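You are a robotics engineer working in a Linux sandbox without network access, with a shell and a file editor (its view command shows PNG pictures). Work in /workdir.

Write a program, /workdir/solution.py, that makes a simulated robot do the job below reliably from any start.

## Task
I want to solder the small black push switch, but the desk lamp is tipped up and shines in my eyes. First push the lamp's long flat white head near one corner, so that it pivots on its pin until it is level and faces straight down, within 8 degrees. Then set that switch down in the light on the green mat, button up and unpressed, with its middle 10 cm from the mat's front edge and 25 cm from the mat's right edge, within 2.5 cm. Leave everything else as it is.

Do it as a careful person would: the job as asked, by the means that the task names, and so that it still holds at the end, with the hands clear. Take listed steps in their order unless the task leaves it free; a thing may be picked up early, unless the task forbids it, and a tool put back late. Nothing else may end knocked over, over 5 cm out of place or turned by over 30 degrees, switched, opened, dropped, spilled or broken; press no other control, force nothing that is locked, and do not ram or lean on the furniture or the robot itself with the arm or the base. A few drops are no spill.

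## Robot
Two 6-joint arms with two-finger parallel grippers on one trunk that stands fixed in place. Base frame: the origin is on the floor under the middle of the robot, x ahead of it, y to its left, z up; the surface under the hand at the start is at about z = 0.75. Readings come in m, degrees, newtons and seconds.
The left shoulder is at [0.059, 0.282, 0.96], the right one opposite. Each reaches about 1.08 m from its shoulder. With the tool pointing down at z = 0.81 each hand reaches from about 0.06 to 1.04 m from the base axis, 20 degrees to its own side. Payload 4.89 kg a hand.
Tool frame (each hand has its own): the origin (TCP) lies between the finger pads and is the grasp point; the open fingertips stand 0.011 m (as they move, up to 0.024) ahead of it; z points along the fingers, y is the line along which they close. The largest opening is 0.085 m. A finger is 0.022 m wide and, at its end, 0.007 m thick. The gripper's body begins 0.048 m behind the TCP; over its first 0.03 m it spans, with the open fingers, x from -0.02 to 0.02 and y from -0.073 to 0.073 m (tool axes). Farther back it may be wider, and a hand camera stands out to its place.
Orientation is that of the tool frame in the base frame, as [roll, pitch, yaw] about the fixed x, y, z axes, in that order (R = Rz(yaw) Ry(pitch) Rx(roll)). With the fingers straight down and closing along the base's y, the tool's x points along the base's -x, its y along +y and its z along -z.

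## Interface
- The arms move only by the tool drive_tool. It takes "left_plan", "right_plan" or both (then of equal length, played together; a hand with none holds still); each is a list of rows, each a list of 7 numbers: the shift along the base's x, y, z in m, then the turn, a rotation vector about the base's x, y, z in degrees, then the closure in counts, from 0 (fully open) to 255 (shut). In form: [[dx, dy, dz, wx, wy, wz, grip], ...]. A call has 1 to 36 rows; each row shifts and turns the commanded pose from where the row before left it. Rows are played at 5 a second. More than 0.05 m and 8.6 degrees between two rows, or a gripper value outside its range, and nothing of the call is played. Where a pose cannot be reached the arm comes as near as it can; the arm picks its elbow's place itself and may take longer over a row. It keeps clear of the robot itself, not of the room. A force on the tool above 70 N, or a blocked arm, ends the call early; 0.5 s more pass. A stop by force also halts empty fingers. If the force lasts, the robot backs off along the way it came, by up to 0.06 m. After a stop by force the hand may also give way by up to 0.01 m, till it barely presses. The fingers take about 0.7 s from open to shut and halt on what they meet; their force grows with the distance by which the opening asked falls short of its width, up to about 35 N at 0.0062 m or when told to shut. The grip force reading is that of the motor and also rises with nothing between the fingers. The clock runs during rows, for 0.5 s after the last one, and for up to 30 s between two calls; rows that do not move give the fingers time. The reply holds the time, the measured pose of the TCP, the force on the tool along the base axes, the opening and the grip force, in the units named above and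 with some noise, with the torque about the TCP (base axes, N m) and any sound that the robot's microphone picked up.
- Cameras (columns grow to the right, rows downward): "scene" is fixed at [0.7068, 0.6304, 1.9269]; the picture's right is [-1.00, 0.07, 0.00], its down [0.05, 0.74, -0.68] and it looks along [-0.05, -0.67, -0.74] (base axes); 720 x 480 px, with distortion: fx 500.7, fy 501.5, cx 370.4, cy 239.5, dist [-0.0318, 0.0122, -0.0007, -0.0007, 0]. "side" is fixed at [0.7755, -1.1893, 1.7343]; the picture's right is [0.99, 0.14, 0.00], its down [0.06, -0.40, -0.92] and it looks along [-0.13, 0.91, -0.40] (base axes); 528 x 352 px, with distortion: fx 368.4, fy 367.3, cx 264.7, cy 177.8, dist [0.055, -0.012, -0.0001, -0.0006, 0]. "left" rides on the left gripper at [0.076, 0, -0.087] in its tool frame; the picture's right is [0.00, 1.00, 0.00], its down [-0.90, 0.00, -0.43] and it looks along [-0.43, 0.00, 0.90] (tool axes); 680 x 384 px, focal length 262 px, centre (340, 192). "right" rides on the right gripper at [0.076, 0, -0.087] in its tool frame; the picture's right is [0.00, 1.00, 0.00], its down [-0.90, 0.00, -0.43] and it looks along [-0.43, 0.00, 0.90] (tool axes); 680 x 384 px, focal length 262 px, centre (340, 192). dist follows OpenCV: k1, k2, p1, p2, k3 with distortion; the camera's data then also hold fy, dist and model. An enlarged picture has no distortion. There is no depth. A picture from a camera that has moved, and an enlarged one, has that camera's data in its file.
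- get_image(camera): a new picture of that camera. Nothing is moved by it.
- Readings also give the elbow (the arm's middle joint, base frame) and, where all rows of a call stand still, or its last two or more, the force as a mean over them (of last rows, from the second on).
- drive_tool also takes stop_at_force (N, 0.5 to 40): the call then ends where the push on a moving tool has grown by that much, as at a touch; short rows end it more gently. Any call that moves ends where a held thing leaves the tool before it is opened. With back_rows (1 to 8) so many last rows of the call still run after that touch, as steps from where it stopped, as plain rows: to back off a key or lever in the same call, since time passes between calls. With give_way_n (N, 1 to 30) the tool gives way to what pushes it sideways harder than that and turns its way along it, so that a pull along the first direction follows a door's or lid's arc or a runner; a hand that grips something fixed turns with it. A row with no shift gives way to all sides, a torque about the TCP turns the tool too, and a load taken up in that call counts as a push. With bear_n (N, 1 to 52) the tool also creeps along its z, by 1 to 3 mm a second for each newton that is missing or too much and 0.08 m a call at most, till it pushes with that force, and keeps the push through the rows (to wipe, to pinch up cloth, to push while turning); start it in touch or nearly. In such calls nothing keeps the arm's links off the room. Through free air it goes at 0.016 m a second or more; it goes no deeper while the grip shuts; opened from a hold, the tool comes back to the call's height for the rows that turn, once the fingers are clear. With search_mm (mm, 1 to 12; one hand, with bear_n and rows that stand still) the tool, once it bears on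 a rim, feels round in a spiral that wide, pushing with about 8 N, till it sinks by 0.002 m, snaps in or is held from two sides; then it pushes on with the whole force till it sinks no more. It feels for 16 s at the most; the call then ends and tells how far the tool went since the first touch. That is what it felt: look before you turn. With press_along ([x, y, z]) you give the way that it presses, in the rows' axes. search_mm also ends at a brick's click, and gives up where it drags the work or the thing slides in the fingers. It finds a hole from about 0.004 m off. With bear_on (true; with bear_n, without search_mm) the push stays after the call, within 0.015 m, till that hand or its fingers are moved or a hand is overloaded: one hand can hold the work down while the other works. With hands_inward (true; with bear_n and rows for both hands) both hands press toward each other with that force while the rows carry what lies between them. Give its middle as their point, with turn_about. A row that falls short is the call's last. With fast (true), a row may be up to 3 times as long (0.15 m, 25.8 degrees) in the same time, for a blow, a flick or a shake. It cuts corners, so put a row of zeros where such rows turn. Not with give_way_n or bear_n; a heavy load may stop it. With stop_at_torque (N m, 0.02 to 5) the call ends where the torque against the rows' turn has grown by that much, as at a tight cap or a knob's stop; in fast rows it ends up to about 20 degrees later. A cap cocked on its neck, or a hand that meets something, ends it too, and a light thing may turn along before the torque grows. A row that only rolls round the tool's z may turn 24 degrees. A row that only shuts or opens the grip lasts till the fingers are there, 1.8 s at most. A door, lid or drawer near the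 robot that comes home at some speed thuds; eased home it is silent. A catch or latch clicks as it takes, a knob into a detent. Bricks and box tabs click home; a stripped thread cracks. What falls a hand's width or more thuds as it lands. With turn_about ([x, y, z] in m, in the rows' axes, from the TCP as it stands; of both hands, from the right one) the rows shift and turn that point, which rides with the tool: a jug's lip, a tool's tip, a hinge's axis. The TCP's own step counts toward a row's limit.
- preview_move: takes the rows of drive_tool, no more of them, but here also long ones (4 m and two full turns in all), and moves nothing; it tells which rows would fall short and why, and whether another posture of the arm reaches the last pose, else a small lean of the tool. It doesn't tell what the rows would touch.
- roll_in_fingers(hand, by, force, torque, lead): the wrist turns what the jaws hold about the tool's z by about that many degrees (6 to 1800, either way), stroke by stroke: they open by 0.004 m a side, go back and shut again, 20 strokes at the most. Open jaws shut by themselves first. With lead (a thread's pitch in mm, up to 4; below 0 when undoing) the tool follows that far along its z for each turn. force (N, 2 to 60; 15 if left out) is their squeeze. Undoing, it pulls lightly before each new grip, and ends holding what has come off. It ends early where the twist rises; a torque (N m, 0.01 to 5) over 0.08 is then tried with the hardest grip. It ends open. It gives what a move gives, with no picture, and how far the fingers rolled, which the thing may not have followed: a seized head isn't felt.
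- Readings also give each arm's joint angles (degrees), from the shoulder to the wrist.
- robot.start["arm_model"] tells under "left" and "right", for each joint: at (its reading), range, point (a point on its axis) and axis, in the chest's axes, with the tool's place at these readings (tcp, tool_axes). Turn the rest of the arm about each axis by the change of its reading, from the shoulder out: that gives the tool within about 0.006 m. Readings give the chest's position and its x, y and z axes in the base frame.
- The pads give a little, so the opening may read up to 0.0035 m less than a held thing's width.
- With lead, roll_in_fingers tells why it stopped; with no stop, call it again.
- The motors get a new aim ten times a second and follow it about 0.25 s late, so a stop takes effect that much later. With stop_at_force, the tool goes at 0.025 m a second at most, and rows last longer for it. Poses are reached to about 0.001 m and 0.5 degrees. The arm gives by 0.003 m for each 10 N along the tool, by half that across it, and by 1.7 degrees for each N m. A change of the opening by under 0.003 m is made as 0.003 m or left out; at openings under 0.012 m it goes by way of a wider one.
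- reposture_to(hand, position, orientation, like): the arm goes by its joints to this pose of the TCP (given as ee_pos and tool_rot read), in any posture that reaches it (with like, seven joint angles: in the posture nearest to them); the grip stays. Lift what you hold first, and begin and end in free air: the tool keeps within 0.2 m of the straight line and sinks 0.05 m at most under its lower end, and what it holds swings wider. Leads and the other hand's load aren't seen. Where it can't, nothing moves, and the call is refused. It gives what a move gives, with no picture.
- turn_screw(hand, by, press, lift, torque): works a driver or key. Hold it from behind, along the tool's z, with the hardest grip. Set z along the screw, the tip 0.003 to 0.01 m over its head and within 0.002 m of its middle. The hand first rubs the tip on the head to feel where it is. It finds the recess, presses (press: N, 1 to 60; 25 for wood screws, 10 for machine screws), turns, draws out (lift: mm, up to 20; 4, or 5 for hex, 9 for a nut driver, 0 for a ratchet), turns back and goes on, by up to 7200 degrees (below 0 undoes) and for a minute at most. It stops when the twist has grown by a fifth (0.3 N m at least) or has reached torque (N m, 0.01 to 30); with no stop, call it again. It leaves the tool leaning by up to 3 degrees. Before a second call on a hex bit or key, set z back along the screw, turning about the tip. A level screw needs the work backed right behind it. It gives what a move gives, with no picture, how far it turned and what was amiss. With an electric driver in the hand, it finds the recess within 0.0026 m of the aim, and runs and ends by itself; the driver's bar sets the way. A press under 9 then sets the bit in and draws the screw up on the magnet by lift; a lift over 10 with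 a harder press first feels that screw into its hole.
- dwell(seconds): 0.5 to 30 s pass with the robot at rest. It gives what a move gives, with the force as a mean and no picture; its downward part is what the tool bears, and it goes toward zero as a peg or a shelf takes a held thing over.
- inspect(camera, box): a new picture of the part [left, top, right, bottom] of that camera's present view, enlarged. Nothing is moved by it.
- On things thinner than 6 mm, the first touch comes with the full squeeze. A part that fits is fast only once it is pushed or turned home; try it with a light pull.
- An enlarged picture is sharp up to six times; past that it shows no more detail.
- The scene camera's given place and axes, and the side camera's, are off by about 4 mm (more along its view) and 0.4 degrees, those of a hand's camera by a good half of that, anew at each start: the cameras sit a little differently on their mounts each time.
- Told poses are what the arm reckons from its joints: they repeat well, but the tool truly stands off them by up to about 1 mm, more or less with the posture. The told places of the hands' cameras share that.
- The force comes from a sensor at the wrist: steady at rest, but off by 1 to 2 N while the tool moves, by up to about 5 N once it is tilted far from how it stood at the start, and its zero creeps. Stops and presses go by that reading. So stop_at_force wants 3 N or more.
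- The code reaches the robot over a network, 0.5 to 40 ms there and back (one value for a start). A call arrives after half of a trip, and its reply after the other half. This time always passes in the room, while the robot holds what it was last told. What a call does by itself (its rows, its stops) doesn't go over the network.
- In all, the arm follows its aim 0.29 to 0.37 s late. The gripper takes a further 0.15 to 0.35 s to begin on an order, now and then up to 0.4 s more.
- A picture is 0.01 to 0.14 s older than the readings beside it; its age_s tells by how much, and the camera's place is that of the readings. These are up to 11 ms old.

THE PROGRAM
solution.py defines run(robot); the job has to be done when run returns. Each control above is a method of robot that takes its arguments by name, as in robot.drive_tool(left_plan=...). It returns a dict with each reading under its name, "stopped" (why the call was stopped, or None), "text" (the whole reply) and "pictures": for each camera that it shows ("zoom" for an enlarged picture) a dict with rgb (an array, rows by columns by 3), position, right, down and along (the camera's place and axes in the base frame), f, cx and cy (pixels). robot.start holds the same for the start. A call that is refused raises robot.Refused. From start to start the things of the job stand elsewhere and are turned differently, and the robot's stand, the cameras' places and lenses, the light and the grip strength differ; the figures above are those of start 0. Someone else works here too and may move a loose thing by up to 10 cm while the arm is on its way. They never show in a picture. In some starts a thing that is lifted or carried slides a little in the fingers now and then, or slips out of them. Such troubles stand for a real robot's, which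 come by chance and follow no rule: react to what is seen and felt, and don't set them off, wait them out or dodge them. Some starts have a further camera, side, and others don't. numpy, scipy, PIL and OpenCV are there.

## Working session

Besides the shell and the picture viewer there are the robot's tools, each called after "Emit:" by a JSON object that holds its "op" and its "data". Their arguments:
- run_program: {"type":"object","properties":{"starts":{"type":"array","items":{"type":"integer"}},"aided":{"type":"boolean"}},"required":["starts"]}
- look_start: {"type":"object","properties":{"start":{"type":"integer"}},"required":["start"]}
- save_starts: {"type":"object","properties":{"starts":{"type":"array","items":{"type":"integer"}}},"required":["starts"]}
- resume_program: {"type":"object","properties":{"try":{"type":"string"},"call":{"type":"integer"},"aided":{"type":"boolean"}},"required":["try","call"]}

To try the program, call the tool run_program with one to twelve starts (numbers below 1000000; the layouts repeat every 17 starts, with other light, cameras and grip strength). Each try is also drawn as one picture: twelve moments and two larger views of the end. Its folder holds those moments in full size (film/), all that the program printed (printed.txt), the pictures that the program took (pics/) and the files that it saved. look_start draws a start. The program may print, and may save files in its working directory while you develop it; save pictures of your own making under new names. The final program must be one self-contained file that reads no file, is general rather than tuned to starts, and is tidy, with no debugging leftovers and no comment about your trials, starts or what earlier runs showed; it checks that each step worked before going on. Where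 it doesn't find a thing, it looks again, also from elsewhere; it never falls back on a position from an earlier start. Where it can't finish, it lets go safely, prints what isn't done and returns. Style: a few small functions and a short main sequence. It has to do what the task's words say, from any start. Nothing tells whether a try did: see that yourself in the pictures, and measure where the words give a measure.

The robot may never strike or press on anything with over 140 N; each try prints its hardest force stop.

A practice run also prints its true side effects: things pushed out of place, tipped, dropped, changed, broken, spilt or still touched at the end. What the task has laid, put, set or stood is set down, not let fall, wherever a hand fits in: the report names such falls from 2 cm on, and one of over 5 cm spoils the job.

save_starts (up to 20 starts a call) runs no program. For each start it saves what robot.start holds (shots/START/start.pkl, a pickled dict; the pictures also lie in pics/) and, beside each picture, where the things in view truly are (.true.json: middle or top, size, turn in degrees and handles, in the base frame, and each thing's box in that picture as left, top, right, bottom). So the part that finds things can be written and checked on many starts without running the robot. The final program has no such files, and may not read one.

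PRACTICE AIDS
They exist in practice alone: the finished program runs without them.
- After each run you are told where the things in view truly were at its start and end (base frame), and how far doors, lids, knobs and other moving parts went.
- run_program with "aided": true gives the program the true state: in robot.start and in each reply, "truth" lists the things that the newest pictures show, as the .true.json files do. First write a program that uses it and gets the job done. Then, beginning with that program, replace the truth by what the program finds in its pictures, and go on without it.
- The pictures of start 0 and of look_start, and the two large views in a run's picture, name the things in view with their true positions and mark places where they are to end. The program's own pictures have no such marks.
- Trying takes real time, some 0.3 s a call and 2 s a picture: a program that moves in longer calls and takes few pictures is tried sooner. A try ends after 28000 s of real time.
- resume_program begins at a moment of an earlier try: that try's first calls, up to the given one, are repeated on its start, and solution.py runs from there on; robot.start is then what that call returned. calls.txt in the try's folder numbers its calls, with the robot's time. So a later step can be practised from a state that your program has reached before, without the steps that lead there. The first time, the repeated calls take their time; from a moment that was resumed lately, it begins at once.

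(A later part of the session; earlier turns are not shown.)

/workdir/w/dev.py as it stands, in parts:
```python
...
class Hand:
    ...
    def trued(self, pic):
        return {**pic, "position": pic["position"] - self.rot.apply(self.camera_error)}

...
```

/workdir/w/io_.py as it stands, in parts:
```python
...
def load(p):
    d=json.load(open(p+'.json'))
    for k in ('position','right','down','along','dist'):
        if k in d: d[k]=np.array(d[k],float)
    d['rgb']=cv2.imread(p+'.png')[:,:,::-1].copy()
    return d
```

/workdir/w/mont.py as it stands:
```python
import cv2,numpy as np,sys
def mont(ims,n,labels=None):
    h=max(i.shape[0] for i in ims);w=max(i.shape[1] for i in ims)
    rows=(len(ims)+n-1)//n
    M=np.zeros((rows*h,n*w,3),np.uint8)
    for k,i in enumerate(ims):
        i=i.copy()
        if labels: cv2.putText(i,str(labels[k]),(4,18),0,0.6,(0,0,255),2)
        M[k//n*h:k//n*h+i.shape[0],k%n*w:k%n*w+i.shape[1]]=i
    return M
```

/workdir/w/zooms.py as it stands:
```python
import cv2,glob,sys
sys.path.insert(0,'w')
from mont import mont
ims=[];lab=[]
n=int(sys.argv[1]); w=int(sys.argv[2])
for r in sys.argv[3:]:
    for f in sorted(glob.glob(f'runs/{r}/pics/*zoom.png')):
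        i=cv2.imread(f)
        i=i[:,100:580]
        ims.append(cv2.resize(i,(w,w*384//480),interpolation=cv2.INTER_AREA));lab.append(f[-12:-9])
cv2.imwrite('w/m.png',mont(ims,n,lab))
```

View /workdir/w/m.png

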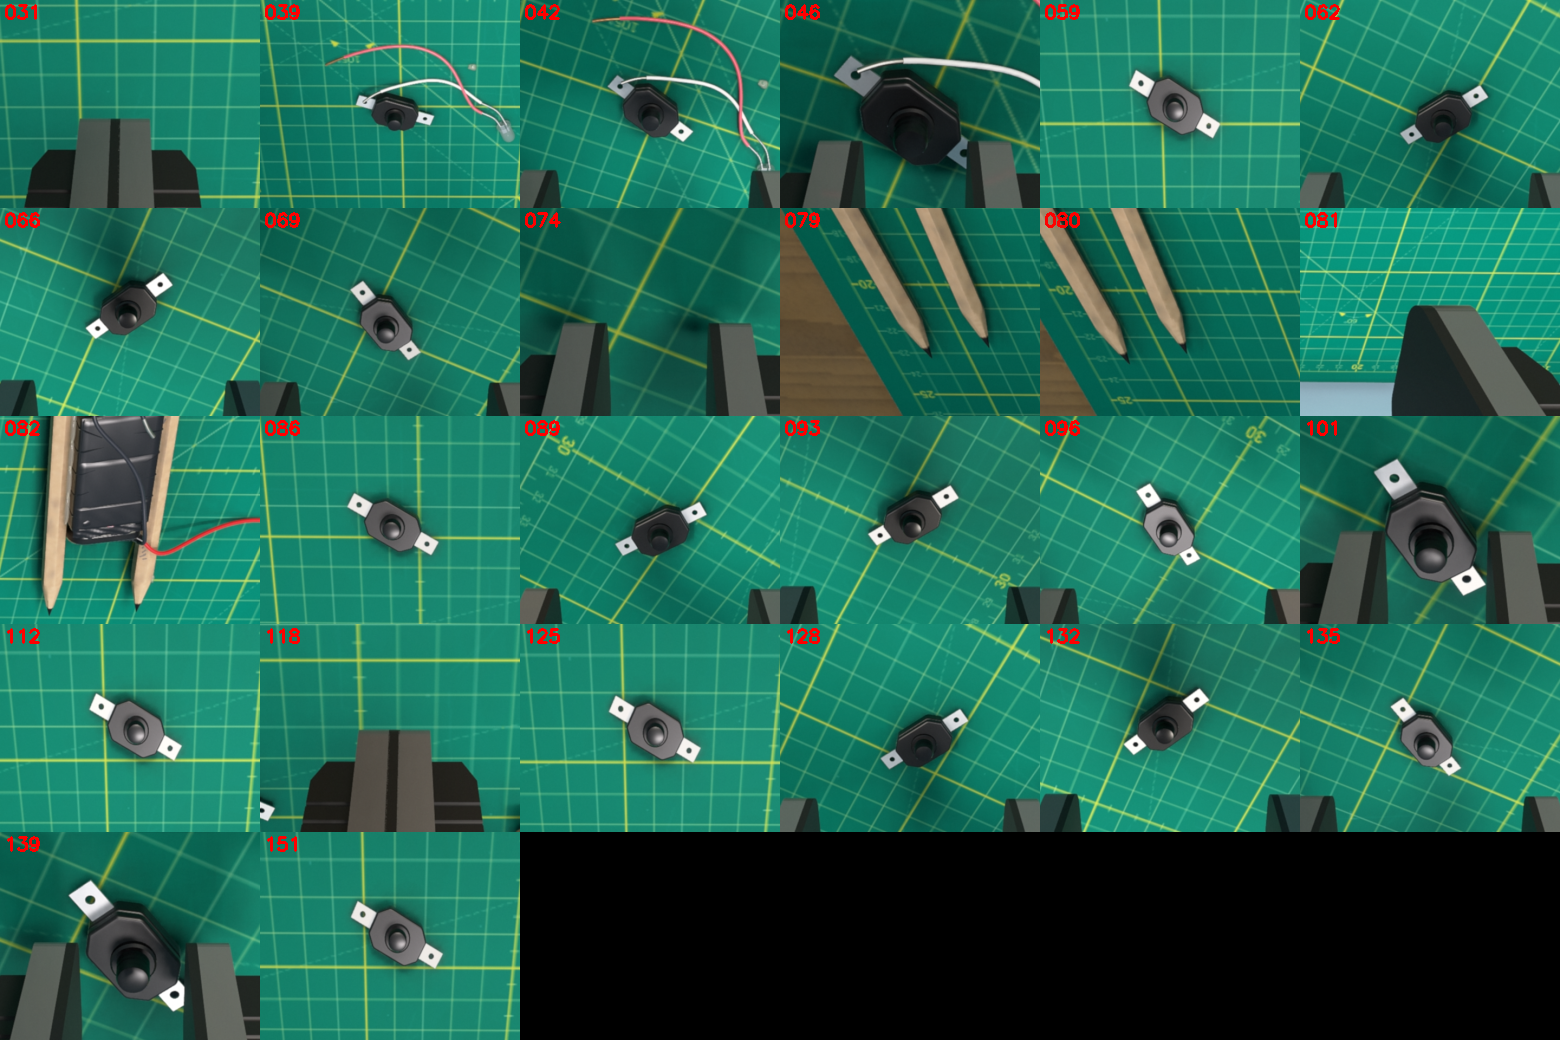

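View /workdir/runs/064_start741/film.png

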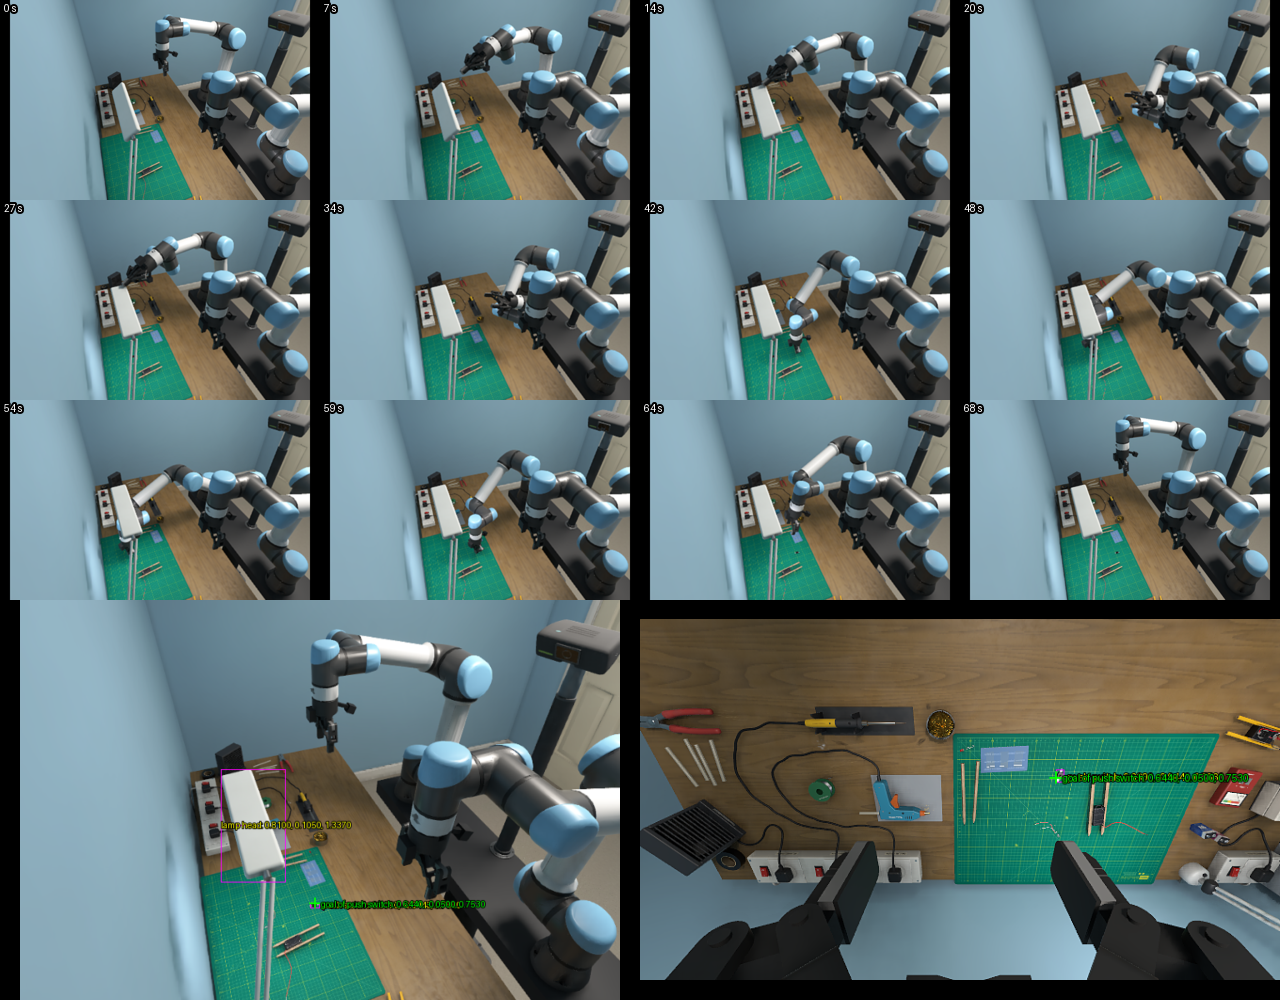

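```bash
cd /workdir && for s in 063_start700 063_start707 064_start714 064_start716 064_start720 064_start723; do echo "== $s"; awk '{printf "%s:%s(%s) ", $1, substr($4,1,1), $2}' runs/$s/calls.txt; echo; done
```

```text
== 063_start700
1:d(2.5) 2:g(2.5) 3:d(4.6) 4:g(4.6) 5:d(6.9) 6:d(9.2) 7:d(14.6) 8:d(16.9) 9:d(18.1) 10:d(20.2) 11:g(20.2) 12:d(22.3) 13:g(22.3) 14:d(24.4) 15:d(26.7) 16:d(30.9) 17:d(32.5) 18:d(33.8) 19:d(36.6) 20:g(36.7) 21:d(38.8) 22:g(38.8) 23:d(42.5) 24:g(42.5) 25:i(42.5) 26:d(44.6) 27:d(48.4) 28:d(49.5) 29:d(50.9) 30:g(50.9) 31:i(51.0) 32:d(52.8) 33:g(52.8) 34:i(52.9) 35:d(54.3) 36:d(55.5) 37:g(55.6) 38:i(55.6) 39:d(57.0) 40:d(58.3) 41:d(60.7) 42:d(64.6) 43:d(66.2) 44:d(67.6) 45:d(68.9) 46:d(70.3) 47:g(70.3) 48:i(70.4) 49:d(73.0) 50:g(73.0) 51:i(73.1) 52:d(78.7) 53:g(78.7) 54:i(78.8) 55:d(82.0) 56:g(82.0) 57:i(82.0) 58:d(83.6) 59:d(84.9) 60:g(84.9) 61:i(84.9) 62:d(85.8) 63:d(87.0) 64:d(88.5) 65:g(88.5) 66:i(88.6) 67:i(88.8) 68:i(89.0) 69:i(89.2) 70:d(90.6) 71:g(90.6) 72:i(90.7) 73:d(93.1) 74:g(93.1) 75:i(93.1) 76:d(98.8) 77:g(98.8) 78:i(98.8) 79:d(102.0) 80:g(102.0) 81:i(102.1) 82:d(103.5) 83:d(104.7) 84:g(104.8) 85:i(104.8) 86:d(106.2) 87:d(107.9) 88:d(109.7) 89:d(111.3) 90:d(112.8) 91:d(114.1) 92:d(115.3) 93:d(116.9) 94:g(117.0) 95:i(117.0) 96:d(119.3) 97:g(119.3) 98:d(120.5) 99:g(120.5) 100:i(120.6) 101:d(121.8) 102:d(125.4) 103:d(126.4) 104:d(128.1) 105:g(128.1) 106:i(128.2) 107:d(130.8) 108:g(130.8) 109:i(130.8) 110:d(136.4) 111:g(136.4) 112:i(136.5) 113:d(139.7) 114:g(139.7) 115:i(139.7) 116:d(141.5) 117:d(142.8) 118:g(142.8) 119:i(142.8) 120:d(144.3) 121:d(145.7) 122:d(147.5) 123:d(148.4) 124:d(150.0) 125:d(151.2) 126:d(152.5) 127:d(154.5) 128:g(154.6) 129:i(154.6) 130:d(155.8) 131:d(158.0) 132:d(160.0) 
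== 063_start707
1:d(2.7) 2:g(2.7) 3:d(4.8) 4:g(4.8) 5:d(6.8) 6:d(8.2) 7:d(13.6) 8:d(15.0) 9:d(16.2) 10:d(17.6) 11:g(17.6) 12:d(19.8) 13:g(19.8) 14:d(21.8) 15:d(23.2) 16:d(27.2) 17:d(28.6) 18:d(29.8) 19:d(31.3) 20:g(31.3) 21:d(33.3) 22:g(33.4) 23:d(37.0) 24:g(37.0) 25:i(37.0) 26:d(38.2) 27:d(41.7) 28:d(42.6) 29:d(44.0) 30:g(44.1) 31:i(44.1) 32:d(45.9) 33:g(45.9) 34:i(45.9) 35:d(47.5) 36:d(48.7) 37:g(48.7) 38:i(48.7) 39:d(50.1) 40:d(51.5) 41:d(53.9) 42:d(56.0) 43:d(57.2) 44:d(58.4) 45:d(59.8) 46:g(59.8) 47:i(59.9) 48:d(62.6) 49:g(62.6) 50:i(62.6) 51:d(68.2) 52:g(68.2) 53:i(68.2) 54:d(71.4) 55:g(71.4) 56:i(71.4) 57:d(73.4) 58:d(74.6) 59:g(74.6) 60:i(74.6) 61:d(76.0) 62:d(77.4) 63:d(79.8) 64:d(82.2) 65:d(83.8) 66:d(85.0) 67:d(86.2) 68:d(87.8) 69:g(87.8) 70:i(87.9) 71:d(89.0) 72:d(90.6) 73:d(92.8) 
== 064_start714
1:d(2.9) 2:g(2.9) 3:d(5.0) 4:g(5.0) 5:d(7.2) 6:d(8.6) 7:d(14.1) 8:d(15.6) 9:d(16.9) 10:d(18.6) 11:g(18.6) 12:d(20.7) 13:g(20.8) 14:d(22.9) 15:g(22.9) 16:d(25.1) 17:g(25.1) 18:d(27.3) 19:d(28.8) 20:d(34.1) 21:d(35.5) 22:d(36.8) 23:d(38.4) 24:g(38.4) 25:d(40.5) 26:g(40.5) 27:d(42.7) 28:d(44.1) 29:d(48.8) 30:d(50.3) 31:d(51.6) 32:d(53.0) 33:g(53.1) 34:d(55.2) 35:g(55.2) 36:d(57.3) 37:d(58.8) 38:d(63.7) 39:d(65.1) 40:d(66.4) 41:d(67.9) 42:g(67.9) 43:d(70.2) 44:g(70.2) 45:d(73.9) 46:g(74.0) 47:i(74.0) 48:d(75.3) 49:d(79.0) 50:d(80.1) 51:d(81.6) 52:g(81.6) 53:i(81.7) 54:d(83.5) 55:g(83.6) 56:i(83.6) 57:d(85.0) 58:d(86.3) 59:g(86.3) 60:i(86.4) 61:d(87.9) 62:d(89.1) 63:d(91.6) 64:d(94.5) 65:d(96.1) 66:d(97.4) 67:d(98.7) 68:d(100.3) 69:g(100.4) 70:i(100.5) 71:d(101.7) 72:d(103.3) 73:d(105.6) 
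== 064_start716
1:d(2.5) 2:g(2.5) 3:d(4.7) 4:g(4.7) 5:d(6.8) 6:d(8.3) 7:d(13.7) 8:d(15.1) 9:d(16.4) 10:d(17.8) 11:g(17.8) 12:d(19.9) 13:g(19.9) 14:d(22.0) 15:d(23.4) 16:d(27.5) 17:d(28.9) 18:d(30.1) 19:d(31.6) 20:g(31.6) 21:d(33.6) 22:g(33.7) 23:d(35.8) 24:d(37.2) 25:d(41.4) 26:d(42.8) 27:d(44.1) 28:d(45.5) 29:g(45.5) 30:d(47.6) 31:g(47.6) 32:d(49.7) 33:d(51.1) 34:d(55.6) 35:d(57.0) 36:d(58.2) 37:d(59.6) 38:g(59.7) 39:d(61.9) 40:g(62.0) 41:d(64.0) 42:d(65.5) 43:d(70.1) 44:d(71.5) 45:d(72.8) 46:d(74.2) 47:g(74.2) 48:d(76.3) 49:g(76.3) 50:d(80.0) 51:g(80.0) 52:i(80.0) 53:d(81.3) 54:d(85.4) 55:d(86.4) 56:d(87.9) 57:g(87.9) 58:i(87.9) 59:d(89.7) 60:g(89.7) 61:i(89.7) 62:d(91.3) 63:d(92.5) 64:g(92.5) 65:i(92.6) 66:d(94.0) 67:d(95.2) 68:d(97.7) 69:d(100.7) 70:d(102.3) 71:d(103.6) 72:d(104.8) 73:d(106.2) 74:g(106.2) 75:i(106.3) 76:d(107.5) 77:d(109.1) 78:d(111.1) 
== 064_start720
1:d(2.9) 2:g(2.9) 3:d(5.0) 4:g(5.0) 5:d(7.1) 6:d(8.6) 7:d(14.0) 8:d(15.4) 9:d(16.7) 10:d(18.3) 11:g(18.3) 12:d(20.4) 13:g(20.4) 14:d(22.5) 15:d(24.0) 16:d(28.0) 17:d(29.4) 18:d(30.7) 19:d(32.1) 20:g(32.2) 21:d(34.2) 22:g(34.3) 23:d(38.0) 24:g(38.0) 25:i(38.1) 26:d(39.3) 27:d(43.4) 28:d(44.4) 29:d(45.8) 30:g(45.9) 31:i(45.9) 32:d(47.7) 33:g(47.8) 34:i(47.8) 35:d(49.2) 36:d(50.4) 37:g(50.5) 38:i(50.5) 39:d(52.0) 40:d(53.4) 41:d(55.8) 42:d(56.5) 43:d(57.7) 44:d(58.9) 45:d(60.6) 46:g(60.6) 47:i(60.7) 48:d(63.1) 49:g(63.1) 50:i(63.1) 51:d(68.7) 52:g(68.8) 53:i(68.8) 54:d(72.0) 55:g(72.0) 56:i(72.1) 57:d(73.7) 58:d(74.9) 59:g(74.9) 60:i(75.0) 61:d(76.4) 62:d(77.7) 63:d(79.5) 64:d(82.1) 65:d(83.8) 66:d(84.8) 67:d(86.0) 68:d(87.7) 69:g(87.7) 70:i(87.8) 71:d(89.0) 72:d(90.4) 73:d(92.9) 
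== 064_start723
1:d(2.6) 2:g(2.6) 3:d(4.8) 4:g(4.8) 5:d(6.8) 6:d(8.2) 7:d(13.6) 8:d(15.0) 9:d(16.2) 10:d(18.0) 11:g(18.0) 12:d(20.1) 13:g(20.1) 14:d(22.2) 15:d(23.6) 16:d(27.6) 17:d(29.0) 18:d(30.2) 19:d(31.8) 20:g(31.8) 21:d(33.9) 22:g(33.9) 23:d(37.5) 24:g(37.5) 25:i(37.5) 26:d(38.8) 27:d(42.8) 28:d(43.8) 29:d(45.2) 30:g(45.2) 31:i(45.3) 32:d(47.0) 33:g(47.0) 34:i(47.1) 35:d(48.6) 36:d(49.9) 37:g(49.9) 38:i(49.9) 39:d(51.3) 40:d(52.5) 41:d(54.9) 42:d(56.7) 43:d(58.1) 44:d(59.3) 45:d(61.3) 46:g(61.3) 47:i(61.4) 48:d(64.2) 49:g(64.2) 50:i(64.2) 51:d(69.7) 52:g(69.7) 53:i(69.7) 54:d(72.9) 55:g(72.9) 56:i(72.9) 57:d(74.2) 58:d(75.4) 59:g(75.4) 60:i(75.5) 61:d(76.9) 62:d(78.1) 63:d(79.9) 64:d(82.3) 65:d(83.9) 66:d(85.1) 67:d(86.3) 68:d(87.7) 69:g(87.7) 70:i(87.8) 71:d(88.9) 72:d(90.7) 73:d(92.7) 
```

```bash
cd /workdir && python3 w/zooms.py 10 190 063_start707 064_start720 064_start723 && python3 - <<'E'
import glob,json
import numpy as np
for r in ['063_start700','063_start707','064_start720','064_start723']:
    print(r)
    for f in sorted(glob.glob(f'runs/{r}/pics/*zoom.json')):
        d=json.load(open(f))
        try:
            p=np.array(d['position']);a=np.array(d['along']);rt=np.array(d['right']);dn=np.array(d['down'])
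            import cv2
            im=cv2.imread(f.replace('.json','.png'));h,w=im.shape[:2]
            ray=a+rt*(w/2-d['cx'])/d['f']+dn*(h/2-d['cy'])/d['f']
            print('  ',f[-13:-10],np.round(p+ray*(0.755-p[2])/ray[2],3)[:2])
        except Exception as e: print(f,list(d),e);break
E
```

```text
063_start700
   031 [ 0.771 -0.1  ]
   039 [ 0.899 -0.118]
   042 [ 0.902 -0.116]
   046 [ 0.902 -0.116]
   059 [ 0.743 -0.11 ]
   062 [ 0.738 -0.107]
   066 [ 0.745 -0.103]
   069 [ 0.743 -0.108]
   074 [ 0.746 -0.109]
   079 [ 0.861 -0.329]
   080 [ 0.858 -0.304]
   081 [1.031 0.066]
   082 [0.871 0.034]
   086 [ 0.695 -0.073]
   089 [ 0.691 -0.071]
   093 [ 0.698 -0.066]
   096 [ 0.697 -0.071]
   101 [ 0.698 -0.072]
   112 [ 0.739 -0.104]
   118 [ 0.722 -0.055]
   125 [ 0.738 -0.104]
   128 [ 0.734 -0.101]
   132 [ 0.74  -0.097]
   135 [ 0.739 -0.103]
   139 [ 0.742 -0.103]
   151 [ 0.739 -0.104]
063_start707
   030 [ 0.67  -0.051]
   037 [ 0.798 -0.07 ]
   040 [ 0.797 -0.069]
   045 [ 0.797 -0.069]
   056 [ 0.76  -0.069]
   059 [ 0.758 -0.067]
   063 [ 0.759 -0.067]
   066 [ 0.758 -0.068]
   071 [ 0.759 -0.067]
   083 [ 0.641 -0.05 ]
064_start720
   030 [ 0.668 -0.003]
   038 [ 0.771 -0.003]
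   041 [ 0.771 -0.005]
   046 [ 0.771 -0.005]
   056 [ 0.748 -0.012]
   060 [ 0.75  -0.007]
   064 [ 0.755 -0.013]
   067 [ 0.75  -0.013]
   072 [ 0.75  -0.012]
   084 [ 0.637 -0.006]
064_start723
   030 [ 0.717 -0.103]
   037 [ 0.832 -0.127]
   040 [ 0.83  -0.126]
   045 [ 0.83  -0.127]
   056 [ 0.787 -0.133]
   059 [ 0.786 -0.129]
   063 [ 0.793 -0.131]
   066 [ 0.788 -0.133]
   071 [ 0.788 -0.134]
   083 [ 0.689 -0.105]
```

View /workdir/w/m.png

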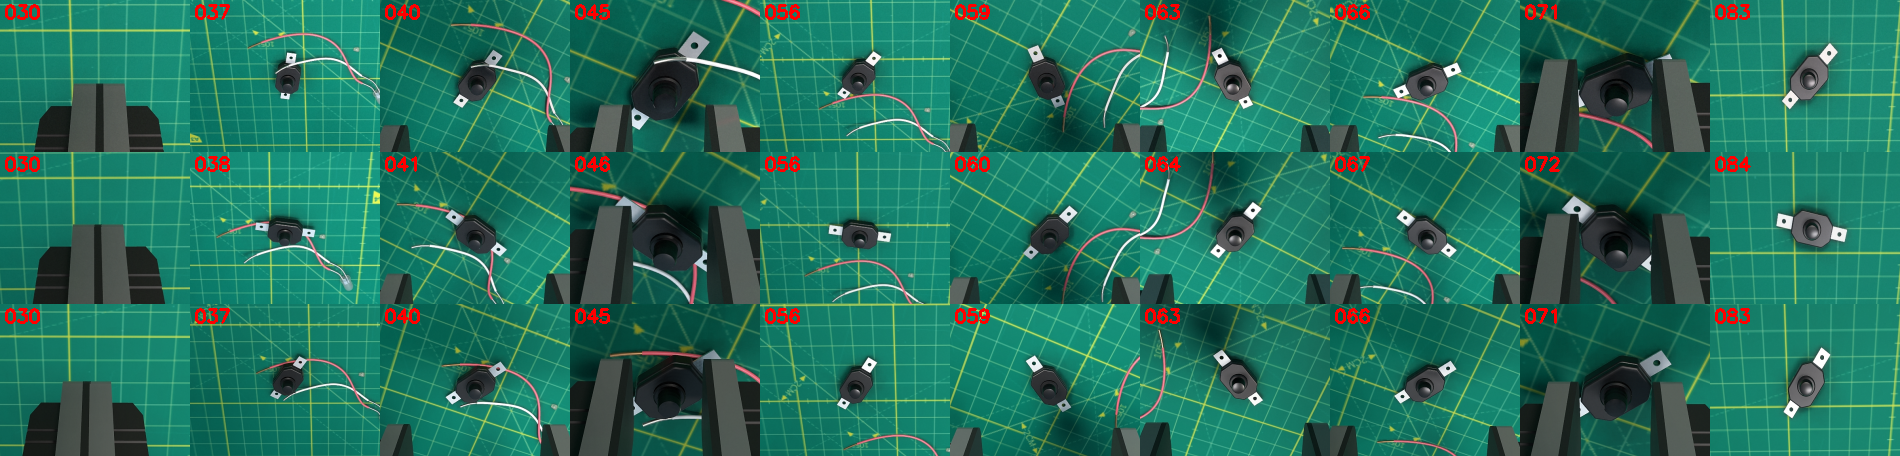

